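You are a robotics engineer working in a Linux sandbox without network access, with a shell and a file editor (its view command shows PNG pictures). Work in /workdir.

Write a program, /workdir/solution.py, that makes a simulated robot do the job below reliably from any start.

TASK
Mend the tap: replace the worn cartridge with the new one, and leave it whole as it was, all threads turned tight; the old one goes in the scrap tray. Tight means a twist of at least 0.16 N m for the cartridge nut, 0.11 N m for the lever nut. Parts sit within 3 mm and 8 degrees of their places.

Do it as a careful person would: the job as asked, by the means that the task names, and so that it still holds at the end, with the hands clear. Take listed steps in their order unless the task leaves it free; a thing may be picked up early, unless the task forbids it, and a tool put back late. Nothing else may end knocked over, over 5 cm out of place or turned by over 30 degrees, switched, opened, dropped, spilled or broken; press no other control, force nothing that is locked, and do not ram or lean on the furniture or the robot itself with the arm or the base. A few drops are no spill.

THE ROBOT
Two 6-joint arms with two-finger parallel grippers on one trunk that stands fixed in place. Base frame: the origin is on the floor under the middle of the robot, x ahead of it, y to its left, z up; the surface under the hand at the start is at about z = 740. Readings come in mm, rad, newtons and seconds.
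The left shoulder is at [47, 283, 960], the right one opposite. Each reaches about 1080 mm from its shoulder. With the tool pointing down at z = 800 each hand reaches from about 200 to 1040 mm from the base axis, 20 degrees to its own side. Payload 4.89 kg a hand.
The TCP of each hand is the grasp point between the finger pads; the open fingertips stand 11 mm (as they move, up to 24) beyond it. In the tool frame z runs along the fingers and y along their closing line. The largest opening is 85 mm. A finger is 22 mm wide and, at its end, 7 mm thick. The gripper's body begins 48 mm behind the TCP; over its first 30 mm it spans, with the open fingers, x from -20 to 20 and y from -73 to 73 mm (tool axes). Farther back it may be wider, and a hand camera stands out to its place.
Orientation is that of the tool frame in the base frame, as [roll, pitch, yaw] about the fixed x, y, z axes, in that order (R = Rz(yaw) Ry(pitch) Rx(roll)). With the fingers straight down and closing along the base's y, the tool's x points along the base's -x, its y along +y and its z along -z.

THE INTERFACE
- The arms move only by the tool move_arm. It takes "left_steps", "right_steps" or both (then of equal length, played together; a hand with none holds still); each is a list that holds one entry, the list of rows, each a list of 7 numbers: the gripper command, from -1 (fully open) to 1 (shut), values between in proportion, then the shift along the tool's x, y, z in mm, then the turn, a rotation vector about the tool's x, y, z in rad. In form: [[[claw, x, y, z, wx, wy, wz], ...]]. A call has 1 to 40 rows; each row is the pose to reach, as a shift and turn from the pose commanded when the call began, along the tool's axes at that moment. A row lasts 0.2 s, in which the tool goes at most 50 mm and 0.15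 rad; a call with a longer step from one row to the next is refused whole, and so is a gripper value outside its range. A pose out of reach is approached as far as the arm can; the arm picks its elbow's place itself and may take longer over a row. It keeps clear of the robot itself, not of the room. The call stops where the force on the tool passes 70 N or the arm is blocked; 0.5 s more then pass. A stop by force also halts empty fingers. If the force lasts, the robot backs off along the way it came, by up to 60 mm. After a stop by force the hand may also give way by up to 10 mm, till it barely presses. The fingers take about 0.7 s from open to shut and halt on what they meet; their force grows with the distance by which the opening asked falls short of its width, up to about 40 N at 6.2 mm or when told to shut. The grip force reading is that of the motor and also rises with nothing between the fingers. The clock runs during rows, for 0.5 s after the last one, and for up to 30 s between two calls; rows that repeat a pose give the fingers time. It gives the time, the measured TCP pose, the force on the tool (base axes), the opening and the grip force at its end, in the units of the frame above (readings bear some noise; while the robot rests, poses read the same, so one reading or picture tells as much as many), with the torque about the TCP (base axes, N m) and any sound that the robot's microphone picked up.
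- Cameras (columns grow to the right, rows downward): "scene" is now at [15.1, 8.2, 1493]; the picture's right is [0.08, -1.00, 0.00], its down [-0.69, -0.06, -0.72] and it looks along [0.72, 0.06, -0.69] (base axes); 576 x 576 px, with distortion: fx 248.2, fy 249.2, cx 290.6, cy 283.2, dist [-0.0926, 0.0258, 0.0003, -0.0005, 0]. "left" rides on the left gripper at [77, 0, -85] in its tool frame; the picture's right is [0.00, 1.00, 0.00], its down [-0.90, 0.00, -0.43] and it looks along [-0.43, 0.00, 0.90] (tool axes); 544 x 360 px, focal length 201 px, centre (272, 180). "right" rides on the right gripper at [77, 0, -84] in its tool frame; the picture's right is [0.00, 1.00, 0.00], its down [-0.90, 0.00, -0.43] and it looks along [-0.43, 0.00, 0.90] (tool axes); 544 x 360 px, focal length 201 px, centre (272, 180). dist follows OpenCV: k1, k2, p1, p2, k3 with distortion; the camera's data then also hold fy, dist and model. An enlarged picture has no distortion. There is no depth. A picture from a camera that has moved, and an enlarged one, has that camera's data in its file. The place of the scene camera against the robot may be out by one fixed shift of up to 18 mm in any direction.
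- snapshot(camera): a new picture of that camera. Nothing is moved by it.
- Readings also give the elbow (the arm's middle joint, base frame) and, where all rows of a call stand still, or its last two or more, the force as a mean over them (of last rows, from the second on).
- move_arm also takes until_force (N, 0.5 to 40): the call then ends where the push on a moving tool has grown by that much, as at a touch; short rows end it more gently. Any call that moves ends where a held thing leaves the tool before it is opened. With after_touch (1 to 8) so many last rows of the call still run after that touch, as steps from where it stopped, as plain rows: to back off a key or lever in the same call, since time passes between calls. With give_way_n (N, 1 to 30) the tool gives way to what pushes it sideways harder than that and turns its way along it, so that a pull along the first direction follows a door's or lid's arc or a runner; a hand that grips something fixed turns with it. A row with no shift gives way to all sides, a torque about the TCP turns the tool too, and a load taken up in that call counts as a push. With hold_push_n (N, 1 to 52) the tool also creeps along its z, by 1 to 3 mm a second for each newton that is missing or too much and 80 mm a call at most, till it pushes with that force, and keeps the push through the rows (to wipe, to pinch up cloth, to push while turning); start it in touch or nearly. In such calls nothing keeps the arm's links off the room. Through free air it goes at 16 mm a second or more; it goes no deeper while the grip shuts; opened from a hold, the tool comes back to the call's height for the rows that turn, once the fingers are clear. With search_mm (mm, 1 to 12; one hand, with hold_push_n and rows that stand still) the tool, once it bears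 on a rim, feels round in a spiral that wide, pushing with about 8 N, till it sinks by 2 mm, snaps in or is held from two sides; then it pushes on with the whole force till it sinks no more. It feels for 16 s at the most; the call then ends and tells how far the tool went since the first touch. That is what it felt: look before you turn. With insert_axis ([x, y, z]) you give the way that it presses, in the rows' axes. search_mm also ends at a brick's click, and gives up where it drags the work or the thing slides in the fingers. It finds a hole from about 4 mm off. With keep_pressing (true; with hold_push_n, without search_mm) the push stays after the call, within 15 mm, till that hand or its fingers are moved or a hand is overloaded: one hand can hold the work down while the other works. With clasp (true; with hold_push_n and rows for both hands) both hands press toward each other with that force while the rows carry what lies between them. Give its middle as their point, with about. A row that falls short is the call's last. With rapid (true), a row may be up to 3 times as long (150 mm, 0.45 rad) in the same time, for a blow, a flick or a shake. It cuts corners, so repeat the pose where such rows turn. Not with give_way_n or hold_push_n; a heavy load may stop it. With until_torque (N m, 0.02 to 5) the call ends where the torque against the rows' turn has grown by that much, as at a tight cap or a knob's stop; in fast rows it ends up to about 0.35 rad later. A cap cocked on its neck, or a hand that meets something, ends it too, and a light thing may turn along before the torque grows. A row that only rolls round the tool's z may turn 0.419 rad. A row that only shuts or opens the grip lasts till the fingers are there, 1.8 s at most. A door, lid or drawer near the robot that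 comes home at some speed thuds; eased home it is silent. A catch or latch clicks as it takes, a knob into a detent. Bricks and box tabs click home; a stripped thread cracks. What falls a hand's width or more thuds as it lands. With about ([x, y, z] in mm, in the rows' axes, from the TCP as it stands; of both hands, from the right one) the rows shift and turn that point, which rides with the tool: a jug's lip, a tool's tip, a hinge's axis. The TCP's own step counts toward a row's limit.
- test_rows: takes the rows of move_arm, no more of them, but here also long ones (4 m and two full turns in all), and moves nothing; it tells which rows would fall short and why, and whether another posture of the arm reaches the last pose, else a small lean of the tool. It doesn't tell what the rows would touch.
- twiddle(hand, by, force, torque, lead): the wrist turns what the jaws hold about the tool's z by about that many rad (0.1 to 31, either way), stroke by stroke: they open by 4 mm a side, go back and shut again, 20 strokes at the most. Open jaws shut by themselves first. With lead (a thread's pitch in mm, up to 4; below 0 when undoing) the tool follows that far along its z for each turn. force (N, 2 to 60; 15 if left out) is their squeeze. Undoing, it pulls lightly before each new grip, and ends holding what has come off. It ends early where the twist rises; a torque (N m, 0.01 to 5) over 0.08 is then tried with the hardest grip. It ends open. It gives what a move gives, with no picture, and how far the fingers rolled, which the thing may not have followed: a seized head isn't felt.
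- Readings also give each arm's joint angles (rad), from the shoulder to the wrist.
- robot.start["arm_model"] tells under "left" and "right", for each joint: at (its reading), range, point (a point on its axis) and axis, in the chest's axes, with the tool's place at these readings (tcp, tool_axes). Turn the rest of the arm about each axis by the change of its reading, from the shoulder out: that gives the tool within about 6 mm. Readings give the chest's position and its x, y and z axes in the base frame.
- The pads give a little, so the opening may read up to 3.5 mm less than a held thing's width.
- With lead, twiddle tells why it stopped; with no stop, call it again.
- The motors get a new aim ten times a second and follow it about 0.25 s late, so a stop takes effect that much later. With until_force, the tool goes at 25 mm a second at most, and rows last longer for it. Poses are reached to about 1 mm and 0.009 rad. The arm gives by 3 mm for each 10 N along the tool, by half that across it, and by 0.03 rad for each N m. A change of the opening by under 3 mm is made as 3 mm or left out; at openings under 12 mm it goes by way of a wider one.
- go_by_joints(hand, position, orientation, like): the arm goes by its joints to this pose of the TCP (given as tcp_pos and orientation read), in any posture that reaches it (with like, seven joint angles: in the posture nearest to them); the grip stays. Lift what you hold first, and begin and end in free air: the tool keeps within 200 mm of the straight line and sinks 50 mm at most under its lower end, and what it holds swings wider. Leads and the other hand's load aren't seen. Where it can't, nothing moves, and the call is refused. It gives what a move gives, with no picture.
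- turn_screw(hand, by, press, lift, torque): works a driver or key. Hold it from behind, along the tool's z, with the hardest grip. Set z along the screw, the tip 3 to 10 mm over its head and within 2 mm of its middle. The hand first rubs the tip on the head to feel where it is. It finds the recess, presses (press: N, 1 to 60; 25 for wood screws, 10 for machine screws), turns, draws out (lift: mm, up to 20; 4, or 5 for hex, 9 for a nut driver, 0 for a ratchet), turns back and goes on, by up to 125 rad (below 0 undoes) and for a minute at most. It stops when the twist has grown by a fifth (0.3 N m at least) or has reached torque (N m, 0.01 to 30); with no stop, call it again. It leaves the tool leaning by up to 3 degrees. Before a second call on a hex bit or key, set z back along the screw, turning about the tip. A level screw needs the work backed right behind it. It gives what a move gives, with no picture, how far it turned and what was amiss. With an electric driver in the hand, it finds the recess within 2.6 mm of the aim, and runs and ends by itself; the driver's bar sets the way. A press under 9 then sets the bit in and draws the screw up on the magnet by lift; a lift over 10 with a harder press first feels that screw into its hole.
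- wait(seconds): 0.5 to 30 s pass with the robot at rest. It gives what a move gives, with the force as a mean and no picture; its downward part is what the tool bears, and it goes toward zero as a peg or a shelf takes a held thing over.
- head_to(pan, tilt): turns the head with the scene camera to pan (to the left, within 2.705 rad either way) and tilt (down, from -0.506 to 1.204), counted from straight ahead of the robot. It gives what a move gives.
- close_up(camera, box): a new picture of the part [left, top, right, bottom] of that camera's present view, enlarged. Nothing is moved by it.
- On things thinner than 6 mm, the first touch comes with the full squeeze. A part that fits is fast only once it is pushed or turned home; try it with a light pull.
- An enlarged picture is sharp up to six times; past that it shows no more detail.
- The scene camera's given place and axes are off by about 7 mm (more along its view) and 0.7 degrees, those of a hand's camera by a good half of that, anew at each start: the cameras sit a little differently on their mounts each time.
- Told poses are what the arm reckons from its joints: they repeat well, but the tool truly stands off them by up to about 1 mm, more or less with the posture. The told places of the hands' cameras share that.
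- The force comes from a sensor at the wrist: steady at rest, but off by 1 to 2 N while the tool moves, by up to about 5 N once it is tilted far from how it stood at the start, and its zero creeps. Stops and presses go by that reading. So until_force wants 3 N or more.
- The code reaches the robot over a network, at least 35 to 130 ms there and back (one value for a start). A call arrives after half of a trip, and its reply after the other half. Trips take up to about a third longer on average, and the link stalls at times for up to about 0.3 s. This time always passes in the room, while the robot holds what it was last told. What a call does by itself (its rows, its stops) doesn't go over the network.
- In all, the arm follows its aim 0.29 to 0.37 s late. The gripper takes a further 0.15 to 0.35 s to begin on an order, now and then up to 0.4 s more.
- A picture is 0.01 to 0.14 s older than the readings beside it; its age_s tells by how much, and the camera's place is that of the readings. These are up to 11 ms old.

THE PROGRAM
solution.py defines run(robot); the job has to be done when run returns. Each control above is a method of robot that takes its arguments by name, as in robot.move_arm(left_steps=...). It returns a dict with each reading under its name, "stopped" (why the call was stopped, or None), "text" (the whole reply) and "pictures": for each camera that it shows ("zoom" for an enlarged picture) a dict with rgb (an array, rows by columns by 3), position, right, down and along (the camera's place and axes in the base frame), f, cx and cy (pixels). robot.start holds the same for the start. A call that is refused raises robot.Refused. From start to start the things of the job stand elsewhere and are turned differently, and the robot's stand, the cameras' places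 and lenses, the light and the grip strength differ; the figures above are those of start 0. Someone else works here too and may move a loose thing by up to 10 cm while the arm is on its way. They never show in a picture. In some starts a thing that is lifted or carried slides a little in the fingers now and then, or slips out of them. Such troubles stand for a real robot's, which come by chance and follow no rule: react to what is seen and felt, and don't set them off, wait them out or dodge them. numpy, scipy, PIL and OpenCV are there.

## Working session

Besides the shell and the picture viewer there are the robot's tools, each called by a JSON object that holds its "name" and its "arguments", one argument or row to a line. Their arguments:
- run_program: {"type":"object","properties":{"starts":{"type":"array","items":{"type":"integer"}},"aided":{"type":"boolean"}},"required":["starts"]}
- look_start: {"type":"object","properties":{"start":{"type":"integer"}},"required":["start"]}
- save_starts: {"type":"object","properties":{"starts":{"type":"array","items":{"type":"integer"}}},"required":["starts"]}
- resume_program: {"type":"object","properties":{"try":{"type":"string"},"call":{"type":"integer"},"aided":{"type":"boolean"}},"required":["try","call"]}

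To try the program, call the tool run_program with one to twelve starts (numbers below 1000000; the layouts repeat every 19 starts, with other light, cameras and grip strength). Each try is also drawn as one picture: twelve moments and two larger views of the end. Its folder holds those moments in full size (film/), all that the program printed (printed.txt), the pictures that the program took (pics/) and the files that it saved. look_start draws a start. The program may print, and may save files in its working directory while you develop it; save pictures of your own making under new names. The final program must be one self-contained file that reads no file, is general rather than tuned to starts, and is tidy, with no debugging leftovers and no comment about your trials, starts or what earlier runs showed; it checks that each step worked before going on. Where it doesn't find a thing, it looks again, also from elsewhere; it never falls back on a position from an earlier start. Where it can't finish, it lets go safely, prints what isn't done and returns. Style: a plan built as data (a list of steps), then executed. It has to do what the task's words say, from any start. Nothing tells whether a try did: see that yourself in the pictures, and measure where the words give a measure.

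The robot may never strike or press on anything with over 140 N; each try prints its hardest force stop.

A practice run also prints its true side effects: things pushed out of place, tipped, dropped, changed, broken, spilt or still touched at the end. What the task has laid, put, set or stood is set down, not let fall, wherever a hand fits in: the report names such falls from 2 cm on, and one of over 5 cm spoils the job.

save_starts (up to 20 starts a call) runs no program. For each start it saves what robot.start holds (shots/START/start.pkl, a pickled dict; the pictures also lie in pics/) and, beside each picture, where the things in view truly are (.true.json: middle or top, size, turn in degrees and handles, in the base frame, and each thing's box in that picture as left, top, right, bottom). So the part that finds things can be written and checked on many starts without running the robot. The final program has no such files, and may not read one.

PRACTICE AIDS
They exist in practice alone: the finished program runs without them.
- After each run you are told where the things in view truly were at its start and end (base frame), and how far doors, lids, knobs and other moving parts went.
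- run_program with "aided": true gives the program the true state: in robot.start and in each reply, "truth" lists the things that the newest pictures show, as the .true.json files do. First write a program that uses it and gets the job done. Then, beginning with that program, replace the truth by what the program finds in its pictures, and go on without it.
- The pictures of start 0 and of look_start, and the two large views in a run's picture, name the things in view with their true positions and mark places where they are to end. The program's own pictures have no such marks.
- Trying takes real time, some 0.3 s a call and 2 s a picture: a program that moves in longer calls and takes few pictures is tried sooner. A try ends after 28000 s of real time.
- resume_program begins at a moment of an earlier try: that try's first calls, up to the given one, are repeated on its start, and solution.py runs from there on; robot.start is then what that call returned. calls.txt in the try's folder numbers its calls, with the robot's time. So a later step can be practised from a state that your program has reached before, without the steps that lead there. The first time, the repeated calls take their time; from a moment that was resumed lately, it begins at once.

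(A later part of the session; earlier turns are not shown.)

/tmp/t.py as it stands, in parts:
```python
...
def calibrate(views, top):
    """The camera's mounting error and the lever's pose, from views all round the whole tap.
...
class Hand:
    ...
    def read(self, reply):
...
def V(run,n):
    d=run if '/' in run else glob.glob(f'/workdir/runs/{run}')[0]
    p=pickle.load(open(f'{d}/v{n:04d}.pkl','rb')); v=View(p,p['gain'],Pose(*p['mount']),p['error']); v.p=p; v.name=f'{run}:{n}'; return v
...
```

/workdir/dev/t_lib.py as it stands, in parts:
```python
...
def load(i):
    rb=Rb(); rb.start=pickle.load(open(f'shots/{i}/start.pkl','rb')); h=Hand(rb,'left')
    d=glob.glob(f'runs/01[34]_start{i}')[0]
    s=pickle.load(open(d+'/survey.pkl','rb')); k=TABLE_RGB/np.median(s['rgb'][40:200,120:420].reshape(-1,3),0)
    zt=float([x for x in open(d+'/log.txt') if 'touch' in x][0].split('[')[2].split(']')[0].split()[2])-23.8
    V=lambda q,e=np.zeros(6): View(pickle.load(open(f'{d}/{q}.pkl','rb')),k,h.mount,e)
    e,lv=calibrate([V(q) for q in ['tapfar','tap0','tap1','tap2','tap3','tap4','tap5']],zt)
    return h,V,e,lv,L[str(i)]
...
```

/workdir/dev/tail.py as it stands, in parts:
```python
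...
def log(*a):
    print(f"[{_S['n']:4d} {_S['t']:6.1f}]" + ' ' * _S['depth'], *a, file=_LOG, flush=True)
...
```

```bash
cd /workdir; cat src/6_job.py; cat dev/tail.py; cat dev/build.sh; cat dev/x.sh; cat dev/v_lib.py
```

```text
# ---------------------------------------------------------------- the job

ROUND = np.radians(np.arange(0, 360, 15))
PITCHES = (0, 0.15, -0.15, 0.3, -0.3, 0.45, -0.45)
LOOKOUTS = ((520, 120), (560, -80), (620, 330), (400, 120))     # x and y, to the hand's own side
NUDGES = [(0, 0)] + [(r, a) for r in (0.9, 1.8) for a in np.radians([0, 180, 90, 270, 45, 225, 135, 315])]


class Job:
    def __init__(self, robot):
        self.hand, self.spare = Hand(robot, "left"), Hand(robot, "right")
        self.bench = Bench()
        self.part = None        # what the hand holds
        self.held = None        # its pose in the tool's frame
        self.gripped = None     # how the camera saw it there when it was taken

    # -- getting about

    def clearance(self, tool, columns, opening=None):
        balls = self.hand.balls(tool, self.hand.width if opening is None else opening)
        if self.part is not None:
            for points, radius in self.part.columns:
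                feet = (tool @ self.held)(np.array(points) * [1, 1, 0] + radius * UP)
                balls = np.r_[balls, np.c_[feet, np.full(len(feet), 1.3 * radius)]]
        return self.bench.clearance(balls, columns)

    def travel(self, end):
        """Go to a pose, rising only as far as the things on the way demand."""
        hand, start, columns = self.hand, self.hand.aim, self.bench.columns()
        margin = min(20, self.clearance(start, columns) - 1, self.clearance(end, columns) - 1)
        for height in np.arange(min(start.pos[2], end.pos[2]), self.bench.level + 520, 15):
            over = [tool.raised(max(height - tool.pos[2], 0)) for tool in (start, end)]
            if all(self.clearance(tool, columns) >= margin for tool in hand.line(*over, 15)):
                break
        else:
            over = [start, end]
        for tool in (*over, end):
            if np.abs(tool.pos - hand.aim.pos).max() > 2 or tool is end:
                hand.move(tool)

    def best(self, tools, yaw, opening, but=None, headroom=0):
        """Of some poses the best: within reach, clear of things, upright, and near a yaw."""
        columns = self.bench.columns(but)

        def merit(tool):
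            return (min(self.clearance(tool, columns, opening), 14) - 60 * abs(self.hand.angles(tool)[1])
                    - 2 * abs(wrap(tool.yaw - yaw)))

        tools = [tool for tool in tools if self.hand.spare_reach(tool.raised(headroom)) > 8]
        if not tools:
            raise Trouble("a place is out of the arm's reach")
        return max(tools, key=merit)

    def look_over(self, place, yaw=0.0):
        """Bring the camera to where it has a good view of a place."""
        aims = [stance(place, a, pitch) for a in ROUND[::2] for pitch in PITCHES]
        self.travel(self.best([aim @ upright([0, 0, -back]) for aim in aims for back in (225,)], yaw, self.hand.width))

    def look_out(self, x, y):
        """Go high over the table and take a wide view of it."""
        outward = np.sign(self.hand.base[1])
        self.travel(stance([x, outward * y, self.bench.level + 510], 0, 0.2))
        return self.hand.look()

    # -- finding things

    def find_tap(self):
        hand, bench = self.hand, self.bench
        self.spare.move(stance([380, 560 * np.sign(self.spare.base[1]), bench.level + 410]))
        for x, y in LOOKOUTS:
            view = self.look_out(x, y)
            hand.gain = hand.gain * TABLE_RGB / np.median(view.rgb[40:200, 120:420], axis=(0, 1))
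            view = hand.look()
            grid = level_grid([700, 0, bench.level + BOARD_HEIGHT], 700, 4)
            trays = find_oblongs(view, "red", grid, TRAY_SIZE)
            bench.tray = trays[0].raised(-BOARD_HEIGHT) if trays else bench.tray
            for board in find_oblongs(view, "wood", grid, BOARD_SIZE):
                hand.move(stance(board.pos + [-60, 0, 324]))
                dots = find_dots(hand.look(board.pos + LEVER.seat * UP, 90), bench.level + LEVER.seat)
                if dots:
                    bench.tap = dots[2].raised(-LEVER.seat)
                    bench.note(view)
                    return
        raise Trouble("the tap was not found")

    def measure_tap(self):
        """Calibrate the camera on the tap, and find the tap's axis, height and the way its lever points."""
        hand, bench = self.hand, self.bench
        views, wide = [], []
        for height, swing in ((340, 0.3), (300, 1.9), (225, 2.4), (225, 0.8), (225, -0.8), (225, -2.4), (300, -1.3)):
            hand.move(stance(bench.tap.pos + height * UP, hand.bearing(bench.tap.pos) + swing))
            views.append(hand.look(bench.seat(LEVER)([-10, 0, 25]), 55))
            wide += [hand.look()] if height >= 300 else []
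        lever = calibrate(views, bench.top)[1]
        hand.open_to(0)
        hand.move(stance(np.r_[lever.pos[:2], bench.top + fingertip(0) + 25], hand.bearing(lever.pos)))
        if not hand.feel(bench.top + fingertip(0) - 20):
            raise Trouble("the top of the tap was not felt")
        top = hand.pose.pos[2] - fingertip(0)
        hand.shift(20, 10)
        hand.open_to(FULL_OPENING)
        hand.error, lever = calibrate(views, top)
        bench.tap = lever.raised(-LEVER.seat)
        bench.level = bench.tap.pos[2]
        for view in wide:
            view.correct(hand.error)
            bench.note(view)

    def find_tray(self):
        hand, bench = self.hand, self.bench

        def see(centre, half):
            grid = level_grid(np.r_[centre[:2], bench.level + TRAY_HEIGHT - 6], half, 4)
            trays = find_oblongs(hand.look(), "red", grid, TRAY_SIZE)
            return upright(np.r_[trays[0].pos[:2], bench.level], trays[0].yaw) if trays else None

        for lookout in (None, *LOOKOUTS):
            if lookout:
                self.look_out(*lookout)
                bench.tray = see(np.array([700, 0]), 700)
            if bench.tray is not None:
                self.look_over(bench.tray.pos + (60 * UP if self.part else 0), hand.bearing(bench.tray.pos))
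                bench.tray = see(bench.tray.pos, 240)
            if bench.tray is not None:
                return
        raise Trouble("the scrap tray was not found")

    def guesses(self, part):
        """Places where a part may be: where it was last, then wherever it seems to be from high up."""
        bench = self.bench
        last = bench.loose[part].pos if part in bench.loose else bench.tap.pos
        if part in bench.loose:
            yield last
        tiles = level_grid([700, 0, bench.level], 480, 240).reshape(-1, 3)
        tiles = tiles[(tiles[:, 0] > 300) & (tiles[:, 0] < 1100)]
        for lookout in LOOKOUTS:
            self.look_out(*lookout)
            seen = [pose.pos for tile in tiles for pose in spot(part, self.hand.look(tile, 170), tile, 130)]
            yield from sorted(seen, key=lambda place: np.linalg.norm(place - last))[:3]

    def find(self, part):
        hand, bench = self.hand, self.bench
        for place in self.guesses(part):
            self.look_over(place)
            for guess in spot(part, hand.look(place, 150), place, 130):
                view = hand.look(guess(part.middle), part.span)
                pose, share = fit_standing(part, view, (spot(part, view, guess.pos, 12) or [guess])[0])
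                if share > 0.45:
                    bench.loose[part] = pose
                    return
        raise Trouble(f"the {part.name} was not found")

    # -- taking and leaving parts

    def grasps(self, part, pose, pitches=PITCHES):
        """The poses in which the tool can grip a part."""
        yaws = pose.yaw + np.arange(0, 2 * np.pi - 0.1, min(part.period, np.pi)) if part.period else ROUND
        pad = Pose(np.array([0, 0, 8 - fingertip(part.width)]), np.eye(3))
        return [stance(pose.pos + (part.tips + 8 + 11 * abs(pitch)) * UP, yaw, pitch) @ pad
                for yaw in yaws for pitch in pitches]

    def holds(self, part):
        return -3 < self.hand.width - part.width < 2

    def reach_round(self, part, tool):
        """Lower the open fingers round a part."""
        hand = self.hand
        if hand.feel(tool.pos[2], 6, 4):
            hand.shift(part.height, 10)
            raise Trouble(f"the fingers did not get round the {part.name}")

    def grip(self, part):
        self.hand.open_to(0)
        if not self.holds(part):
            self.hand.open_to(part.width + 20)
            self.hand.shift(part.height + 10, 10)
            raise Trouble(f"the grip on the {part.name} failed")

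    def take(self, part, held):
        """Note that the hand holds a part."""
        self.part, self.held = part, held
        self.bench.loose.pop(part, None)
        if part in self.bench.fitted:
            self.bench.fitted.remove(part)

    def see_held(self, held):
        """Where the held part is seen in the tool's frame, how well it is seen, and how far it seems from a pose."""
        part, tool = self.part, self.hand.pose
        view = self.hand.look((tool @ held)(part.middle), part.span)
        seen, share = fit_held(part, view, held)
        return seen, share, apparent_shift(part, view, tool @ held, tool @ seen)

    def pick_up(self, part):
        hand, bench = self.hand, self.bench
        hand.open_to(FULL_OPENING)
        self.find(part)
        opening, above = part.width + 22, part.height - part.tips + 15
        tool = self.best(self.grasps(part, bench.loose[part]), 0.0, opening, part, 110)
        self.travel(tool.raised(above + 10))
        near = hand.look(bench.loose[part](part.middle), part.span)
        pose, share = fit_standing(part, near, bench.loose[part])
        if share < 0.45:
            raise Trouble(f"the {part.name} is no longer where it was seen")
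        tool = min(self.grasps(part, pose), key=lambda other: np.abs(other.rot - tool.rot).sum())
        hand.open_to(opening)
        hand.move(tool.raised(above), 10)
        self.reach_round(part, tool)
        self.grip(part)
        held = hand.pose.inverse() @ pose
        held.pos[1] = 0
        self.take(part, held)
        self.gripped = self.see_held(held)
        self.lift(20)

    def lift(self, rise, step=8.0):
        if self.hand.shift(rise, step) or not self.holds(self.part):
            raise Trouble(f"the {self.part.name} slipped out of the fingers")

    def placings(self, place, yaws=None):
        """The poses of the tool in which the held part stands at a place."""
        return [upright(place, yaw) @ self.held.inverse() for yaw in (ROUND if yaws is None else yaws)]

    def let_go(self):
        """Open the fingers and take them up off the part."""
        part, self.part = self.part, None
        self.hand.open_to(part.width + 18)
        self.hand.shift(part.height - part.tips + 15, 10)

    def set_down(self, tool):
        """Stand the held part where it is with the tool at a pose."""
        hand, part = self.hand, self.part
        self.travel(tool.raised(35))
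        touched = hand.feel(tool.pos[2] + 10, 5, 5) or hand.feel(tool.pos[2] - 12)
        if not self.holds(part):
            raise Trouble(f"the {part.name} slipped out of the fingers")
        if not touched or hand.pose.pos[2] > tool.pos[2] + 14:
            hand.shift(30, 10)
            raise Trouble(f"the {part.name} did not come to stand where it should")
        pose = hand.pose @ self.held
        expected = (tool @ self.held).pos[2]
        self.bench.loose[part] = upright(np.r_[pose.pos[:2], pose.pos[2] if abs(pose.pos[2] - expected) < 2 else expected],
                                         pose.yaw)
        self.let_go()

    def lay_aside(self):
        """Stand the held part on a free place within easy reach."""
        hand, bench, part = self.hand, self.bench, self.part
        place = next(place for place in bench.free_places(part)
                     if 110 < hand.spare_reach(stance(place + 225 * UP, hand.bearing(place))) < 420)
        yaws = [bench.tap.yaw] if part is LEVER else None
        self.set_down(self.best(self.placings(place, yaws), hand.pose.yaw, part.width + 18))

    # -- taking the tap apart

    def come_to(self, part, tool):
        """Put the open fingers round a part on the tap."""
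        self.travel(stance(np.r_[tool.pos[:2], self.bench.top + 40], *self.hand.angles(tool)))
        self.hand.open_to(part.width + 14)
        self.hand.move(tool.raised(part.height - part.tips + 8), 10)
        self.reach_round(part, tool)

    def wound(self, part, sense):
        """The grasp of a nut on the tap that leaves the wrist a full stroke in one sense."""
        tool = self.grasps(part, self.bench.seat(part), [0])[0]
        return stance(tool.pos, self.hand.bearing(tool.pos) - sense * WRIST_SWING)

    def grip_again(self, part, sense):
        self.hand.open_to(part.width + 12)
        self.hand.spin(-sense * self.hand.room_to_spin(-sense))
        self.grip(part)

    def unscrew(self, part):
        hand = self.hand
        tool = self.wound(part, 1)
        self.come_to(part, tool)
        self.grip(part)
        held = tool.inverse() @ self.bench.seat(part)
        for _ in range(12):
            hand.spin(hand.room_to_spin(1), part.lead)
            load = hand.force[2]
            hand.shift(2.5)
            if load - hand.force[2] < 2.5:
                return self.take(part, held)
            hand.shift(-2.5)
            self.grip_again(part, 1)
        raise Trouble(f"the {part.name} does not come off its thread")

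    def pull_off(self, part):
        hand, bench = self.hand, self.bench
        seat = bench.seat(part)
        tools = self.grasps(part, seat)
        if part is WORN:
            tools = [tool for tool in tools
                     if any(hand.spare_reach(upright(bench.tray.pos + 110 * UP, yaw) @ seat.inverse() @ tool) > 30
                            for yaw in ROUND)] or tools
        self.come_to(part, self.best(tools, bench.tap.yaw, part.width + 14, part))
        self.grip(part)
        held = hand.pose.inverse() @ seat
        if hand.shift(20, 2) or not self.holds(part):
            raise Trouble(f"the {part.name} did not come off")
        self.take(part, held)

    def take_off(self, part):
        """End with a part of the tap in the hand, wherever it is now."""
        if part in self.bench.fitted:
            self.unscrew(part) if part.lead else self.pull_off(part)
            self.lift(self.bench.top + 15 - (self.hand.pose @ self.held).pos[2], 5)
        elif self.part is not part:
            self.pick_up(part)

    def remove(self, part):
        self.take_off(part)
        self.lay_aside()

    def scrap(self, part):
        hand, bench = self.hand, self.bench
        self.take_off(part)
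        self.find_tray()
        floor = bench.tray.pos + TRAY_FLOOR * UP
        self.set_down(self.best(self.placings(floor), hand.bearing(floor), part.width + 18, headroom=60))

    # -- putting it together

    def bring(self, part):
        """Carry a part, held squarely, to just above the tap; returns the tool's pose at its seat."""
        hand, bench = self.hand, self.bench
        seat = bench.seat(part)
        for _ in range(6):
            if self.part is not part:
                self.pick_up(part)
            if abs(hand.angles(hand.pose)[1]) < 0.05:
                if part.lead:
                    yaws = [self.wound(part, -1).yaw - (hand.pose.yaw - (hand.pose @ self.held).yaw)]
                else:
                    yaws = seat.yaw + np.arange(0, 2 * np.pi - 0.1, part.period or np.pi / 2)
                tool = self.best(self.placings(seat.pos, yaws), seat.yaw, part.width, part)
                self.travel(tool.raised(bench.top + 12 - seat.pos[2]))
                _, share, shift = self.see_held(self.gripped[0])
                if shift < 0.7 and share > 0.7 * self.gripped[1]:
                    return tool
            self.lay_aside()
        raise Trouble(f"the {part.name} keeps sliding in the fingers")

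    def lower(self, part, tool):
        """Lower the held part on to the tap, feeling for the way in."""
        hand = self.hand
        rise = hand.pose.pos[2] - tool.pos[2]
        for k, (radius, angle) in enumerate(NUDGES):
            swivel = 0.05 * (0, 1, -1)[k % 3] if part is LEVER else 0
            hand.move(stance(tool.pos + radius * heading(angle) + rise * UP, tool.yaw + swivel))
            hand.feel(tool.pos[2] - 6)
            rise = hand.pose.pos[2] - tool.pos[2]
            if not self.holds(part):
                raise Trouble(f"the {part.name} slipped out of the fingers")
            if rise < part.entry + 2.2:
                return
            hand.shift(3)
            rise += 3
        self.lift(self.bench.top + 15 - (hand.pose @ self.held).pos[2], 5)
        self.lay_aside()
        raise Trouble(f"the {part.name} does not go on")

    def press(self, z, force):
        """Push down with a force, towards a height; tells whether the hand got there."""
        hand = self.hand
        load = hand.force[2]
        hand.feel(z - 12, min(force, 20), 1.5)
        while hand.force[2] - load < force and hand.aim.pos[2] > z - 30:
            hand.shift(-3)
        there = hand.pose.pos[2] < z + 2
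        hand.shift(0.9 * (hand.pose.pos[2] - hand.aim.pos[2]))
        return there

    def press_home(self, part, tool):
        """Push the held part to its seat.  The smooth dome would slide between the pads: it is pressed from above."""
        hand = self.hand
        if part is DOME:
            self.let_go()
            hand.open_to(DOME_SHOULDER)
            tool = tool.raised(part.height - part.tips + fingertip(DOME_SHOULDER) - fingertip(part.width))
        if not self.press(tool.pos[2], part.push):
            raise Trouble(f"the {part.name} does not go home")

    def screw_on(self, part):
        hand = self.hand
        hand.shift(-1)
        for _ in range(12):
            if hand.spin(-hand.room_to_spin(-1), part.lead, 0.145, until_torque=0.4 * part.twist):
                return
            self.grip_again(part, -1)
        raise Trouble(f"the {part.name} does not take its thread")

    def tighten(self, part):
        hand = self.hand
        hand.open_to(part.width + 12)
        if hand.room_to_spin(-1) < 1.5:
            hand.spin(1.5)
        zero = hand.twist
        self.grip(part)
        for _ in range(70):
            hand.spin(-0.018)
            if hand.twist - zero > part.twist:
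                return
        raise Trouble(f"the {part.name} does not get tight")

    def fit(self, part):
        tool = self.bring(part)
        self.lower(part, tool)
        if part.lead:
            self.screw_on(part)
            self.tighten(part)
        else:
            self.press_home(part, tool)
        self.bench.fitted.append(part)
        if self.part:
            self.let_go()
        else:
            self.hand.shift(45, 10)

    def withdraw(self):
        if self.part is not None:
            self.lay_aside()
        self.hand.open_to(FULL_OPENING)
        self.look_out(*LOOKOUTS[0])

    def take_stock(self):
        """After trouble: find out whether the hand still holds its part."""
        if self.part is not None and not self.holds(self.part):
            pose = self.hand.pose @ self.held
            self.bench.loose[self.part] = upright(np.r_[pose.pos[:2], self.bench.level], pose.yaw)
            self.part = None


PLAN = [
    ("find the tap", Job.find_tap),
    ("measure the tap", Job.measure_tap),
    ("find the new cartridge", Job.find, NEW),
    ("find the scrap tray", Job.find_tray),
    ("unscrew the lever nut", Job.remove, LEVER_NUT),
    ("lift off the lever", Job.remove, LEVER),
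    ("pull off the dome cover", Job.remove, DOME),
    ("unscrew the cartridge nut", Job.remove, CARTRIDGE_NUT),
    ("put the worn cartridge in the scrap tray", Job.scrap, WORN),
    ("push in the new cartridge", Job.fit, NEW),
    ("screw the cartridge nut tight", Job.fit, CARTRIDGE_NUT),
    ("press on the dome cover", Job.fit, DOME),
    ("put on the lever", Job.fit, LEVER),
    ("screw the lever nut tight", Job.fit, LEVER_NUT),
    ("take the hand away", Job.withdraw),
]


def run(robot):
    job = Job(robot)
    for number, (words, action, *arguments) in enumerate(PLAN):
        for _ in range(4):
            try:
                action(job, *arguments)
                break
            except Trouble as trouble:
                print(f"{words}: {trouble}")
                job.take_stock()
        else:
            print("Not done:", "; ".join(step[0] for step in PLAN[number:]))
            return
    print("The tap is mended.")


# ======== dev recorder ========
import pickle, time, functools, traceback
np.set_printoptions(precision=2, suppress=True, linewidth=200)
_LOG = open('log.txt', 'w'); _S = dict(t=0, n=0, truth={}, depth=0, job=None, pic=0)
NAMES = {'lever': 'mixer lever', 'cartridge nut': 'cartridge nut'}
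def log(*a):
    print(f"[{_S['n']:4d} {_S['t']:6.1f}]" + ' ' * _S['depth'], *a, file=_LOG, flush=True)
def fmt(x):
    if isinstance(x, Part): return x.name
    if isinstance(x, Pose): return f"P({x.pos} y{np.degrees(x.yaw):.1f} t{np.degrees(np.arccos(min(1,abs(x.rot[2,2])))):.1f})"
    if isinstance(x, View): return f"V{getattr(x,'num','')}"
    if isinstance(x, (list, tuple)): return '[' + ','.join(fmt(y) for y in x[:4]) + ']'
    if isinstance(x, (float, np.floating)): return f"{x:.2f}"
    if isinstance(x, (Job, Hand, Bench)): return ''
    return str(x)[:60]
def tr(part):
    for k, t in _S['truth'].items():
        if k == NAMES.get(part.name, part.name):
            return f"TRUE@{t['t']:.0f} c{t.get('centre')} z{t.get('foot_top_z')} y{t.get('yaw')} tilt{t.get('tilt')}"
    return ''
class Rec:
    def __init__(s, robot): s._r = robot; s.start = robot.start; s.Refused = robot.Refused
    def __getattr__(s, name):
        f = getattr(s._r, name)
        def call(**k):
            r = f(**k); _S['n'] += 1; _S['t'] = r.get('t', _S['t'])
            for t in (r.get('truth') or []) if name in ('snapshot', 'close_up') else []:
                old = _S['truth'].get(t['name']); job = _S['job']; _S['truth'][t['name']] = dict(t, t=_S['t'])
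                if 'centre' not in t: continue
                if job and job.part and NAMES.get(job.part.name, job.part.name) == t['name']:
                    e = job.hand.pose @ job.held; log('HELD', t['name'], 'true-believed', np.array(t['centre']) - e(job.part.middle * [1.18, 1, 1]), 'tilt', t['tilt'], 'dyaw', round(np.degrees(wrap(np.radians(t['yaw'] + 90) - e.yaw, job.part.period or 1e-9)), 1))
                elif job:
                    part = next((p for p in job.bench.loose if NAMES.get(p.name, p.name) == t['name']), None)
                    if part is not None:
                        d = np.array(t['centre']) - job.bench.loose[part](part.middle * [1.18, 1, 1])
                        if np.linalg.norm(d) > 6 and (old is None or old['centre'] != t['centre']): log('MOVED', t['name'], d, 'tilt', t['tilt'], 'yaw', t['yaw'], 'tcp', job.hand.pose.pos)
            _S['last'] = r
            if name == 'move_arm':
                side = 'left' if 'left_steps' in k else 'right'; rows = k[side + '_steps'][0]
                extra = [x[:150] for x in r['text'].split('\n') if 'heard' in x]
                log('.', len(rows), np.array(rows[-1]), {a: round(b, 2) for a, b in k.items() if 'steps' not in a} or '', '->', r[side + '_tcp_pos'], 'F', r[side + '_force'], 'T', r[side + '_torque'][2], 'w', r[side + '_grip_width'], 'q', r[side + '_joint angles'][6], str(r['stopped'] or '')[:150], extra or '')
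            return r
        return call
def traced(f, name, quiet=False):
    @functools.wraps(f)
    def g(*a, **k):
        if not quiet: log('>', name, *[fmt(x) for x in a])
        _S['depth'] += 1
        try: r = f(*a, **k)
        except Trouble as e:
            log('! TROUBLE', name, e); raise
        finally: _S['depth'] -= 1
        part = next((x for x in a if isinstance(x, Part)), None)
        if r is not None: log('<', name, *([fmt(x) for x in a[:3]] if quiet else []), '=', fmt(r), tr(part) if part else '')
        return r
    return g
_look = Hand.look
def look(self, point=None, half=None):
    v = _look(self, point, half); pics = _S['last']['pictures']; p = pics.get('zoom') or pics[self.side]
    v.num = _S['n']; job = _S['job']
    pickle.dump(dict(p, gain=self.gain, error=self.error, mount=(self.mount.pos, self.mount.rot), truth=_S['last'].get('truth'), point=point,
                     level=job.bench.level, part=job.part and job.part.name, held=job.part and (job.held.pos, job.held.rot)), open(f'v{v.num:04d}.pkl', 'wb'))
    return v
Hand.look = look
for _n in [n for n, f in vars(Job).items() if callable(f) and not n.startswith('_') and n not in ('clearance', 'holds', 'grasps', 'placings', 'guesses', 'wound', 'best')]:
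    setattr(Job, _n, traced(getattr(Job, _n), _n))
for _n in ('spot', 'fit_standing', 'fit_held', 'calibrate'):
    globals()[_n] = traced(globals()[_n], _n, True)
PLAN = [(w, getattr(Job, f.__name__), *a) for w, f, *a in PLAN]
_init = Job.__init__
def init(self, robot): _init(self, robot); _S['job'] = self
Job.__init__ = init
_run = run
def run(robot):
    try: _run(Rec(robot))
    except Exception:
        log(traceback.format_exc()); print(traceback.format_exc()[-600:])
    print('t', _S['t'], 'calls', _S['n'])
#!/bin/sh
cd /workdir; cat src/[1-9]*.py > /tmp/clean.py
if [ "$1" = final ]; then cp /tmp/clean.py solution.py; else cat /tmp/clean.py dev/tail.py > solution.py; fi
python3 -m pyflakes /tmp/clean.py 2>/dev/null; python3 -c "import solution" && wc -l /tmp/clean.py; rm -rf __pycache__
#!/bin/sh
cd /workdir; cat src/[1-9]*.py dev/v_lib.py - > /tmp/t.py; python3 /tmp/t.py
import pickle,glob,json,sys,re
np.set_printoptions(precision=2,suppress=True,linewidth=180)
PARTS={p.name:p for p in (LEVER_NUT,LEVER,DOME,CARTRIDGE_NUT,WORN,NEW)}
def V(run,n):
    d=run if '/' in run else glob.glob(f'/workdir/runs/{run}')[0]
    p=pickle.load(open(f'{d}/v{n:04d}.pkl','rb')); v=View(p,p['gain'],Pose(*p['mount']),p['error']); v.p=p; v.name=f'{run}:{n}'; return v
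def image(v,part=None,pose=None,z=1,crop=True):
    im=np.clip(v.p['rgb']*v.p['gain'],0,255).astype(np.uint8)[:,:,::-1].copy()
    im=cv2.resize(im,None,fx=z,fy=z,interpolation=cv2.INTER_CUBIC)
    if part is not None:
        pts,_=outline(part,pose.inverse()(v.camera.pos))
        for u in (v.project(pose(pts))+0.5)*z-0.5: cv2.circle(im,tuple(np.round(u*16).astype(int)),12,(255,0,255),-1,cv2.LINE_AA,4)
    if crop: w=im.shape[1]; h=im.shape[0]; im=im[:,(w-h)//2-int(20*z):(w+h)//2+int(20*z)].copy()
    cv2.putText(im,v.name,(4,12),0,0.4,(0,255,255),1); return im
def montage(ims,cols,out='pics/m1.png'):
    ims=list(ims); h=max(i.shape[0] for i in ims); w=max(i.shape[1] for i in ims)
    ims=[cv2.copyMakeBorder(i,0,h-i.shape[0],0,w-i.shape[1],0) for i in ims]
    while len(ims)%cols: ims.append(ims[0]*0)
    cv2.imwrite('/workdir/'+out,np.vstack([np.hstack(ims[i:i+cols]) for i in range(0,len(ims),cols)]))
```

```bash
cd /workdir; ls runs | tail -12; ls runs/017_start5 | head -20; dev/x.sh <<'EOF'
import os
for run in ['017_start5','017_start1','017_start4']:
    last=None; rows=[]
    pos={}
    for l in open(f'runs/{run}/log.txt'):
        m=re.match(r'\[\s*(\d+)\s+[\d.]+\]\s+\. .*-> \[([^\]]*)\]',l)
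        if m: pos[int(m[1])]=np.array([float(x) for x in m[2].split(',')])
    print(run)
    for f in sorted(glob.glob(f'runs/{run}/v*.pkl'))[::3]:
        n=int(f[-8:-4]); v=V(run,n); k=max(x for x in pos if x<n)
        d=(v.tool.pos-pos[k])
        print(n,k,round(np.degrees(v.tool.yaw)),d,d@v.tool.rot)
EOF
```

```text
016_start0
016_start1
016_start2
016_start3
017_start1
017_start13
017_start3
017_start4
017_start5
017_start6
017_start7
017_start8
calls.txt
film
film.png
log.txt
pics
printed.txt
solution.py
v0004.pkl
v0005.pkl
v0007.pkl
v0009.pkl
v0010.pkl
v0012.pkl
v0013.pkl
v0015.pkl
v0017.pkl
v0019.pkl
v0021.pkl
v0023.pkl
v0024.pkl
017_start5
4 3 0 [ 0.37  0.43 -0.19] [-0.32  0.43  0.26]
9 8 -2 [ 0.   -0.01  0.3 ] [-0.   -0.01 -0.3 ]
13 11 89 [ 1.38 -0.82  0.11] [ 0.8 -1.4 -0.1]
19 18 -66 [ 0.6   1.17 -0.34] [0.83 1.02 0.35]
24 22 -94 [ 1.21  1.26 -0.25] [1.34 1.12 0.27]
34 31 0 [-0.09 -0.04 -0.23] [ 0.13 -0.04  0.21]
37 31 0 [-0.31 -0.73 -0.25] [ 0.35 -0.73  0.19]
40 31 0 [-0.31 -0.74 -0.25] [ 0.35 -0.75  0.19]
43 31 0 [-0.31 -0.74 -0.25] [ 0.35 -0.75  0.19]
46 31 0 [-0.3  -0.74 -0.25] [ 0.34 -0.75  0.19]
51 49 0 [-0.24 -0.02  0.03] [ 0.24 -0.02 -0.03]
180 179 0 [-0.07  0.08 -0.07] [0.06 0.08 0.07]
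189 188 17 [ 0.1  -0.37 -0.08] [ 0.02 -0.39  0.08]
205 203 0 [-0.01  0.04  0.09] [ 0.01  0.04 -0.09]
218 217 -1 [0.2  0.13 0.12] [-0.2   0.13 -0.12]
240 239 0 [-0.2   0.09 -0.14] [0.2  0.09 0.14]
315 314 0 [-0.15 -0.18 -0.2 ] [ 0.15 -0.18  0.2 ]
324 323 0 [-0.02  0.15 -0.41] [0.02 0.15 0.41]
395 393 0 [0.03 0.05 0.01] [-0.03  0.05 -0.01]
408 407 138 [ 1.94 -0.54 -0.38] [ 1.8  -0.9   0.39]
477 476 0 [-0.14 -0.23  0.36] [ 0.14 -0.23 -0.36]
017_start1
4 3 0 [ 0.5   0.22 -0.68] [-0.35  0.23  0.77]
9 8 15 [ 0.1  -0.   -0.35] [-0.09 -0.03  0.35]
13 11 106 [ 1.59 -0.14 -0.25] [ 0.58 -1.49  0.25]
19 18 -48 [ 0.11  0.8  -0.33] [0.52 0.61 0.33]
24 22 -77 [ 0.57  1.27 -0.41] [1.12 0.84 0.41]
34 31 0 [ 0.43  0.03 -0.54] [-0.31  0.03  0.62]
37 31 0 [ 0.43  0.03 -0.55] [-0.31  0.03  0.62]
40 31 0 [ 0.43  0.03 -0.54] [-0.31  0.03  0.62]
43 31 0 [ 0.43  0.03 -0.54] [-0.31  0.03  0.62]
46 31 0 [ 0.43  0.03 -0.54] [-0.31  0.03  0.62]
51 49 0 [ 0.33  0.28 -0.35] [-0.28  0.29  0.39]
181 180 0 [-0.12  0.38 -0.41] [0.18 0.38 0.39]
190 189 -1 [ 0.51  0.27 -0.51] [-0.42  0.28  0.57]
206 205 1 [ 0.26  0.27 -0.49] [-0.27  0.27  0.49]
235 234 0 [-0.14  0.18 -0.41] [0.14 0.18 0.41]
244 243 0 [ 0.4   0.14 -0.55] [-0.41  0.14  0.54]
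312 310 0 [ 0.48  0.24 -0.29] [-0.48  0.24  0.29]
325 324 155 [ 1.68  0.41 -0.55] [ 1.33 -1.09  0.57]
391 390 0 [ 0.24  0.12 -0.53] [-0.25  0.12  0.53]
411 410 0 [ 0.35  0.08 -0.46] [-0.35  0.08  0.47]
420 419 0 [ 0.23  0.51 -0.26] [-0.23  0.51  0.26]
436 434 0 [ 0.08  0.31 -0.25] [-0.08  0.32  0.25]
449 448 155 [ 1.64  0.69 -0.41] [ 1.19 -1.33  0.41]
515 514 0 [ 0.06  0.33 -0.39] [-0.07  0.33  0.39]
017_start4
4 3 0 [-0.17  0.09  0.02] [ 0.17  0.09 -0.06]
9 8 11 [-0.33 -0.09  0.12] [ 0.34 -0.02 -0.12]
13 11 103 [-0.88  1.   -0.01] [-1.17  0.63  0.01]
19 18 -52 [-0.47 -0.49 -0.1 ] [-0.09 -0.67  0.1 ]
24 22 -81 [-1.04 -0.57  0.  ] [-0.39 -1.12 -0.  ]
34 31 0 [-0.11  0.08 -0.16] [0.14 0.08 0.14]
37 31 0 [-0.21  0.08 -0.16] [0.23 0.08 0.12]
40 31 0 [-0.21  0.08 -0.16] [0.23 0.08 0.12]
43 31 0 [-0.21  0.08 -0.16] [0.23 0.08 0.12]
46 31 0 [-0.21  0.08 -0.16] [0.23 0.08 0.12]
51 49 0 [0.03 0.14 0.01] [-0.03  0.14 -0.01]
181 180 0 [-0.12  0.2  -0.16] [0.12 0.2  0.16]
190 189 -9 [-0.1  -0.2  -0.15] [ 0.07 -0.21  0.15]
206 204 0 [-0.06  0.15 -0.19] [0.06 0.15 0.19]
219 218 0 [-0.08 -0.21 -0.09] [ 0.08 -0.21  0.09]
241 240 0 [-0.12 -0.17  0.27] [ 0.12 -0.17 -0.27]
286 285 0 [-0.36 -0.04 -0.07] [ 0.36 -0.03  0.07]
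295 294 0 [-0.37  0.25  0.12] [ 0.37  0.25 -0.12]
324 322 0 [-0.07 -0.33 -0.05] [ 0.07 -0.33  0.05]
337 336 0 [-0.21 -0.08  0.2 ] [ 0.21 -0.08 -0.2 ]
381 380 0 [ 0.07 -0.03 -0.12] [-0.07 -0.03  0.12]
478 477 0 [-0.25 -0.21 -0.18] [ 0.28 -0.21  0.13]
```

```bash
cd /workdir; ls runs/017_start5/pics | head; head -c 900 runs/017_start5/calls.txt; echo; f=$(ls runs/017_start5/pics/*.json | head -5 | tail -1); echo $f; head -c 700 $f; cp solution.py dev/solution_017.py
cat > solution.py <<'EOF'
import numpy as np
from scipy.spatial.transform import Rotation as Ro
np.set_printoptions(precision=2, suppress=True, linewidth=200)
def show(tag, r):
    p = r['pictures'].get('left')
    if 'left_tcp_pos' not in r or p is None: print(tag, list(r)[:30], list(r['pictures'])); return
    R = Ro.from_euler('xyz', r['left_orientation']).as_matrix(); t = np.array(r['left_tcp_pos'])
    C = np.array([p['right'], p['down'], p['along']]).T
    print(tag, t, np.array(r['left_orientation']), 'cam-tcp base', np.array(p['position']) - t, 'tool', (np.array(p['position']) - t) @ R, 'rot', np.degrees(Ro.from_matrix(R.T @ C).as_rotvec()))
def run(robot):
    show('start', robot.start)
    for a in (0, 1.57, 1.2, -2.77, -1.57, -1.0, 2.57):
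        n = max(1, int(abs(a) / 0.4) + 1)
        r = robot.move_arm(left_steps=[[[-1, 0, 0, 0, 0, 0, a * (k + 1) / n] for k in range(n)] + [[-1, 0, 0, 0, 0, 0, a]]])
        print('move', r['left_tcp_pos'], list(r['pictures']))
        show('snap', robot.snapshot(camera='left'))
    show('snap', robot.snapshot(camera='left'))
EOF
```

```text
000_left.json
000_left.png
000_right.json
000_right.png
000_scene.json
000_scene.png
005_left.json
005_left.png
006_left.json
006_left.png
1 3.6 s move_arm
2 5.8 s move_arm
3 7.0 s move_arm
4 7.1 s snapshot
5 7.2 s snapshot
6 10.2 s move_arm
7 10.3 s close_up
8 11.9 s move_arm
9 12.0 s close_up
10 12.2 s snapshot
11 15.8 s move_arm
12 15.9 s close_up
13 16.0 s snapshot
14 17.8 s move_arm
15 17.9 s close_up
16 21.5 s move_arm
17 21.6 s close_up
18 25.2 s move_arm
19 25.3 s close_up
20 28.9 s move_arm
21 29.1 s close_up
22 31.9 s move_arm
23 32.0 s close_up
24 32.1 s snapshot
25 34.1 s move_arm
26 37.4 s move_arm
27 41.2 s move_arm
28 42.6 s move_arm
29 44.8 s move_arm
30 48.2 s move_arm
31 49.4 s move_arm
32 49.5 s snapshot
33 49.6 s close_up
34 49.8 s close_up
35 50.0 s close_up
36 50.2 s close_up
37 50.4 s close_up
38 50.6 s close_up
39 50.9 s close_up
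40 51.0 s close_up
41 51.2 s close_up
42 51.5 s close_up
43 51.6 s close_up
44 51.9 s close_up
45 52.1 s close_up
46 52.3 s close_up
47 52.5 s close_up
48 56.0 s move_arm
49
runs/017_start5/pics/006_left.json
{"position": [428.7, 120.1, 1317.5], "right": [-0.0027, 1.0, -0.0053], "down": [0.7964, 0.0053, 0.6047], "along": [0.6047, -0.0026, -0.7964], "f": 201.3, "cx": 272.0, "cy": 180.0, "age_s": 0.022}
```

{"name": "run_program", "arguments": {
  "starts": [5]
}}

```text
start 5: the program ran to its end; ended at 14 s after 15 calls; force stops 0; side effects: none; picture: runs/018_start5/film.png
truly, at the start (base frame, mm): new cartridge middle [523.0, -99.0, 778.0], turned -71.0 degrees; mixer lever middle [664.0, 50.0, 898.0], turned -90.0 degrees; dome cover middle [700.0, 50.0, 870.0], turned -90.0 degrees; lever nut middle [700.0, 50.0, 916.0], turned -90.0 degrees; scrap top [710.0, -230.0, 744.0], turned -90.0 degrees
truly, at the end (base frame, mm): new cartridge middle [523.0, -99.0, 778.0], turned -71.0 degrees; mixer lever middle [664.0, 50.0, 898.0], turned -90.0 degrees; dome cover middle [700.0, 50.0, 870.0], turned -90.0 degrees; lever nut middle [700.0, 50.0, 916.0], turned -90.0 degrees; scrap top [710.0, -230.0, 744.0], turned -90.0 degrees
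start [ 559.2  223.3 1142.5] [ 3.14 -0.    3.14] cam-tcp base [-75.8   0.2  84.6] tool [ 75.88   0.21 -84.52] rot [-19.98 -20.13  88.25]
move [559.2, 223.4, 1142.6] []
snap ['stopped', 'text', 'taken', 'pictures'] ['left']
move [559.2, 223.4, 1142.6] []
snap ['stopped', 'text', 'taken', 'pictures'] ['left']
move [559.3, 223.4, 1142.6] []
snap ['stopped', 'text', 'taken', 'pictures'] ['left']
move [559.1, 223.5, 1142.6] []
snap ['stopped', 'text', 'taken', 'pictures'] ['left']
move [559.2, 223.5, 1142.5] []
snap ['stopped', 'text', 'taken', 'pictures'] ['left']
move [559.2, 223.5, 1142.5] []
snap ['stopped', 'text', 'taken', 'pictures'] ['left']
move [559.0, 223.4, 1142.5] []
snap ['stopped', 'text', 'taken', 'pictures'] ['left']
snap ['stopped', 'text', 'taken', 'pictures'] ['left']
```

```bash
cd /workdir; dev/x.sh <<'EOF'
lay=json.load(open('dev/layouts.json'))
for run in sorted(glob.glob('runs/01[67]_*')):
    run=run[5:]; pos={}
    txt=open(f'runs/{run}/log.txt').read()
    for l in txt.split('\n'):
        m=re.match(r'\[\s*(\d+)\s+[\d.]+\]\s+\. .*-> \[([^\]]*)\]',l)
        if m: pos[int(m[1])]=np.array([float(x) for x in m[2].split(',')])
    A=[];d=[]
    for f in sorted(glob.glob(f'runs/{run}/v*.pkl')):
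        n=int(f[-8:-4])
        if not 9<=n<=24: continue
        v=V(run,n); k=max(x for x in pos if x<n)
        A.append(np.c_[np.eye(2),v.tool.rot[:2,:2]]); d.append((v.tool.pos-pos[k])[:2]); lastv=v
    A=np.vstack(A); d=np.concatenate(d); x=np.linalg.lstsq(A,d,rcond=None)[0]
    cal=re.findall(r'< calibrate.*P\(\[([^\]]*)\]',txt)[-1]; cal=np.array([float(a) for a in cal.split()])
    t=[t for t in lastv.p['truth'] if t['name']=='lever nut'][0]
    print(run,'b',x[:2],'tool',x[2:],'rms',np.std(A@x-d).round(2),'cal-true',cal[:2]-t['centre'][:2],'after',cal[:2]-t['centre'][:2]-x[:2])
EOF
```

```text
016_start0 b [-0.71 -0.52] tool [-0.71  0.34] rms 0.18 cal-true [-0.71 -0.58] after [-0.   -0.06]
016_start1 b [0.86 0.5 ] tool [ 0.78 -0.41] rms 0.09 cal-true [1.15 0.71] after [0.29 0.21]
016_start2 b [-0.64  0.26] tool [-0.63 -0.12] rms 0.24 cal-true [0.1  0.61] after [0.74 0.35]
016_start3 b [ 0.89 -0.04] tool [1.17 0.04] rms 0.18 cal-true [ 0.93 -0.24] after [ 0.04 -0.2 ]
017_start1 b [0.97 0.58] tool [ 0.85 -0.41] rms 0.13 cal-true [1.22 0.7 ] after [0.25 0.12]
017_start13 b [0.45 0.65] tool [ 0.44 -0.8 ] rms 0.18 cal-true [0.87 1.03] after [0.42 0.38]
017_start3 b [ 0.9 -0.1] tool [ 1.18 -0.02] rms 0.12 cal-true [ 0.99 -0.26] after [ 0.09 -0.16]
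017_start4 b [-0.89  0.15] tool [-0.68 -0.26] rms 0.14 cal-true [-1.19  0.04] after [-0.3  -0.11]
017_start5 b [1.11 0.15] tool [ 1.08 -0.13] rms 0.11 cal-true [ 1.18 -0.03] after [ 0.07 -0.18]
017_start6 b [0.31 0.68] tool [ 0.25 -0.7 ] rms 0.11 cal-true [0.42 0.56] after [ 0.11 -0.12]
017_start7 b [-0.73 -0.42] tool [-0.84 -0.02] rms 0.1 cal-true [-0.96 -0.76] after [-0.23 -0.34]
017_start8 b [0.82 0.63] tool [ 0.97 -0.91] rms 0.12 cal-true [1.23 1.36] after [0.41 0.73]
```

```bash
cd /workdir; grep -n "scrap" runs/017_start3/log.txt | head -3; awk '/> scrap/{f=1} f' runs/017_start3/log.txt | grep -A12 "> set_down" | head -30 | cut -c1-230; python3 - <<'EOF'
import pickle,glob,numpy as np
np.set_printoptions(precision=2,suppress=True,linewidth=180)
s=pickle.load(open(glob.glob('shots/3/start.pkl')[0],'rb'))
m=s['arm_model']['left']
for k in m: print(k, np.array(m[k]))
EOF
```

```text
246:[ 175  294.1] > scrap  worn cartridge
278:[ 192  329.5]  ! TROUBLE scrap the worn cartridge did not come to stand where it should
280:[ 192  329.5] > scrap  worn cartridge
[ 187  317.6]  > set_down  P([ 713.95 -228.15  817.5 ] y59.9 t17.2)
[ 187  317.6]   > travel  P([ 713.95 -228.15  852.5 ] y59.9 t17.2)
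[ 188  319.5]    . 18 [  1.    -7.44   4.45 172.55   0.12   0.35  -1.58]  -> [689.3, -216.6, 981.2] F [0.3, 0.0, 0.1] T -0.01 w 8.0 q 0.494  
[ 189  320.4]    . 8 [  1.   -16.58  -6.97  63.27   0.07   0.15  -0.6 ]  -> [688.4, -216.0, 979.0] F [0.7, 0.1, 0.0] T 0.01 w 8.0 q 0.511  
[ 190  324.9]   . 19 [  1.   -11.23   4.71  87.41   0.     0.     0.  ] {'until_force': 5} -> [704.2, -213.1, 892.4] F [0.0, 0.2, 0.5] T 0.0 w 8.0 q 0.497  
[ 191  328.0]   . 12 [ 1.   -2.8   1.17 21.79  0.    0.    0.  ] {'until_force': 4.0} -> [708.6, -212.6, 870.9] F [0.3, 0.6, 0.1] T 0.01 w 8.0 q 0.494  
[ 192  329.5]   . 4 [  1.     3.82  -1.6  -29.71   0.     0.     0.  ]  -> [702.7, -213.2, 900.3] F [0.4, 0.4, -0.4] T 0.01 w 8.0 q 0.499  
[ 192  329.5]   ! TROUBLE set_down the worn cartridge did not come to stand where it should
[ 192  329.5]  ! TROUBLE scrap the worn cartridge did not come to stand where it should
[ 192  329.5] > take_stock 
[ 192  329.5] > scrap  worn cartridge
[ 192  329.5]  > take_off  worn cartridge
[ 192  329.5]  > find_tray 
--
[ 195  334.1]  > set_down  P([ 713.95 -228.15  817.5 ] y59.9 t17.2)
[ 195  334.1]   > travel  P([ 713.95 -228.15  852.5 ] y59.9 t17.2)
[ 196  336.4]    . 19 [  1.    -5.48   4.33 189.1    0.14   0.38  -1.73]  -> [683.1, -215.5, 990.9] F [0.2, 0.1, 0.2] T -0.01 w 8.0 q 0.412  
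[ 197  337.3]    . 8 [  1.   -19.79  -8.52  67.84   0.09   0.16  -0.64]  -> [683.2, -214.9, 987.8] F [0.0, -0.2, 0.4] T -0.01 w 8.0 q 0.436  
[ 198  342.0]   . 20 [  1.   -10.74   3.97  91.94   0.     0.     0.  ] {'until_force': 5} -> [699.8, -211.8, 896.8] F [0.2, 0.0, 0.4] T 0.0 w 8.0 q 0.424  
[ 199  345.1]   . 12 [ 1.   -2.55  0.94 21.83  0.    0.    0.  ] {'until_force': 4.0} -> [703.9, -211.5, 875.6] F [-0.1, 0.4, 0.5] T 0.0 w 8.0 q 0.421  
[ 200  346.6]   . 4 [  1.     3.48  -1.28 -29.77   0.     0.     0.  ]  -> [698.0, -212.7, 905.2] F [0.3, 0.2, -0.5] T 0.02 w 8.0 q 0.426  
[ 200  346.6]   ! TROUBLE set_down the worn cartridge did not come to stand where it should
[ 200  346.6]  ! TROUBLE scrap the worn cartridge did not come to stand where it should
[ 200  346.6] > take_stock 
[ 200  346.6] > scrap  worn cartridge
[ 200  346.6]  > take_off  worn cartridge
[ 200  346.6]  > find_tray 
--
[ 203  351.0]  > set_down  P([ 713.95 -228.15  817.5 ] y59.9 t17.2)
[ 203  351.0]   > travel  P([ 713.95 -228.15  852.5 ] y59.9 t17.2)
at [0.22 0.06 0.   1.4  1.46 1.57 0.22]
range [[-2.97  2.97]
 [-1.66  1.95]
 [ 0.    0.  ]
 [ 0.03  2.86]
 [-1.15  4.76]
 [-2.97  2.97]
 [-3.05  3.05]]
point [[ 60.  420.    0. ]
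 [ 29.2 285.5   0. ]
 [ 29.2 285.5   0. ]
 [ 83.9 407.3 424.2]
 [463.7 320.4 468. ]
 [435.3 196.6 468. ]
 [532.8 174.3 367.9]]
axis [[ 0.    0.   -1.  ]
 [ 0.22  0.97  0.  ]
 [ 0.    0.    0.  ]
 [ 0.22  0.97  0.  ]
 [-0.22 -0.97  0.  ]
 [ 0.97 -0.22 -0.  ]
 [ 0.    0.    1.  ]]
slides [False False False False False False False]
tcp [532.7 174.3 225.9]
tool_axes [[-1.  0.  0.]
 [ 0.  1. -0.]
 [-0. -0. -1.]]
```

```bash
cd /workdir; awk '/> screw_on cartridge nut/||/> screw_on  cartridge nut/{f=1} f' runs/017_start4/log.txt | head -42 | cut -c1-200
```

```text
[ 256  448.7]  > screw_on  cartridge nut
[ 257  449.8]   . 2 [ 1. -0.  0.  1.  0.  0.  0.]  -> [850.5, 199.6, 890.6] F [-0.4, 1.1, 2.5] T 0.01 w 42.0 q 2.758  
[ 258  458.2]   . 39 [ 1.   -0.   -0.    1.31 -0.   -0.    5.51] {'until_torque': 0.14} -> [850.5, 200.1, 889.6] F [0.4, 0.6, 2.8] T 0.04 w 42.0 q -2.759  
[ 258  458.2]   > grip_again  cartridge nut -1
[ 259  459.7]    . 2 [-0.25  0.    0.    0.    0.    0.    0.  ]  -> [850.3, 200.1, 888.2] F [-0.2, 0.6, 0.2] T 0.01 w 53.9 q -2.751  
[ 260  463.6]    . 16 [-0.25  0.    0.   -0.    0.    0.   -5.5 ]  -> [850.1, 200.1, 888.1] F [-0.6, 0.5, -0.2] T -0.01 w 53.9 q 2.747  
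[ 260  463.6]    > grip  cartridge nut
[ 261  465.1]     . 2 [1. 0. 0. 0. 0. 0. 0.]  -> [850.0, 199.8, 888.2] F [-0.5, 0.6, 0.1] T 0.02 w 40.7 q 2.745  
[ 262  473.6]   . 39 [ 1.   -0.   -0.    1.31 -0.   -0.    5.5 ] {'until_torque': 0.14} -> [850.2, 200.0, 886.9] F [0.0, 0.9, -0.2] T 0.01 w 40.7 q -2.744  
[ 262  473.6]   > grip_again  cartridge nut -1
[ 263  475.0]    . 2 [-0.25  0.    0.    0.    0.    0.    0.  ]  -> [850.2, 200.0, 887.0] F [-0.4, 1.0, -0.5] T 0.01 w 53.7 q -2.744  
[ 264  478.9]    . 16 [-0.25  0.    0.   -0.    0.    0.   -5.49]  -> [850.0, 200.0, 887.0] F [0.1, 1.0, -0.2] T -0.01 w 53.7 q 2.744  
[ 264  478.9]    > grip  cartridge nut
[ 265  481.0]     . 2 [1. 0. 0. 0. 0. 0. 0.]  -> [850.0, 199.9, 887.2] F [-0.1, 1.1, 0.0] T 0.0 w 42.0 q 2.744  
[ 266  489.9]   . 39 [ 1.   -0.   -0.    1.31 -0.   -0.    5.49] {'until_torque': 0.14} -> [849.8, 200.0, 885.8] F [-0.7, 0.7, -0.3] T 0.02 w 42.0 q -2.751  
[ 266  489.9]   > grip_again  cartridge nut -1
[ 267  491.4]    . 2 [-0.25  0.    0.    0.    0.    0.    0.  ]  -> [849.8, 200.0, 885.8] F [-0.7, 0.5, -0.2] T 0.01 w 53.9 q -2.751  
[ 268  495.2]    . 16 [-0.25  0.    0.   -0.    0.    0.   -5.5 ]  -> [849.7, 199.9, 885.7] F [-0.2, 1.1, -0.1] T -0.02 w 53.9 q 2.756  
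[ 268  495.2]    > grip  cartridge nut
[ 269  497.5]     . 2 [1. 0. 0. 0. 0. 0. 0.]  -> [849.8, 200.0, 885.8] F [-0.5, 1.3, -0.4] T 0.02 w 40.7 q 2.756  
[ 270  503.0]   . 39 [ 1.   -0.   -0.    1.31 -0.   -0.    5.51] {'until_torque': 0.14} -> [850.0, 200.1, 884.9] F [-0.7, 0.6, 0.6] T -0.24 w 40.7 q -0.579 stopped in row 25 (left hand): the torque gr
[ 270  503.0]  > tighten  cartridge nut
[ 271  504.5]   . 2 [-0.25  0.    0.    0.    0.    0.    0.  ]  -> [850.0, 200.1, 884.9] F [-0.5, 0.5, -0.1] T -0.02 w 53.9 q -0.565  
[ 271  504.5]   > grip  cartridge nut
[ 272  506.8]    . 2 [1. 0. 0. 0. 0. 0. 0.]  -> [850.0, 200.1, 885.0] F [-1.5, 0.8, 0.8] T 0.02 w 40.7 q -0.565  
[ 273  507.9]   . 2 [ 1.   -0.   -0.    0.   -0.   -0.    0.02]  -> [850.0, 200.1, 885.0] F [-1.6, 0.7, 0.9] T 0.22 w 40.7 q -0.576  
[ 274  508.9]   . 2 [ 1.   -0.   -0.    0.   -0.   -0.    0.02]  -> [850.0, 200.1, 885.0] F [0.9, 0.8, -0.4] T 0.26 w 40.7 q -0.593  
[ 275  510.0]   . 2 [ 1.   -0.   -0.    0.   -0.   -0.    0.02]  -> [850.0, 200.1, 885.0] F [-1.5, 0.7, 1.5] T 0.18 w 40.7 q -0.611  
[ 276  511.1]   . 2 [ 1.   -0.   -0.    0.   -0.   -0.    0.02]  -> [850.0, 200.1, 885.0] F [-2.2, 0.3, 0.5] T 0.3 w 40.7 q -0.63  
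[ 277  512.1]   . 2 [ 1.   -0.   -0.    0.   -0.   -0.    0.02]  -> [850.0, 200.1, 885.0] F [0.6, 0.8, -0.1] T 0.32 w 40.7 q -0.648  
[ 278  513.2]   . 2 [ 1.   -0.   -0.    0.   -0.   -0.    0.02]  -> [850.0, 200.1, 885.0] F [-1.0, 0.3, 1.4] T 0.28 w 40.7 q -0.665  
[ 279  514.4]   . 2 [ 1.   -0.   -0.    0.   -0.   -0.    0.02]  -> [850.0, 200.1, 885.0] F [1.0, 0.9, -0.1] T 0.49 w 40.7 q -0.681  
[ 279  514.4]  > let_go 
[ 280  516.1]   . 2 [-0.4  0.   0.   0.   0.   0.   0. ]  -> [850.0, 200.0, 885.1] F [-0.2, 0.4, -0.2] T 0.01 w 59.6 q -0.689  
[ 281  517.5]   . 4 [ -0.4   -0.01  -0.1  -29.     0.     0.     0.  ]  -> [849.8, 200.0, 914.2] F [-0.3, 0.9, -0.5] T -0.02 w 60.1 q -0.689  
[ 281  517.5] > fit  dome cover
[ 281  517.5]  > bring  dome cover
[ 281  517.5]   > pick_up  dome cover
[ 282  519.0]    . 2 [-1.  0.  0.  0.  0.  0.  0.]  -> [849.8, 200.0, 914.2] F [-0.1, 0.7, -0.3] T -0.02 w 85.1 q -0.689  
[ 282  519.0]    > find  dome cover
[ 282  519.0]     > look_over  [580.31 200.05 740.3 ]
[ 282  519.0]      > travel  P([580.31 200.05 965.3 ] y-0.0 t0.0)
```

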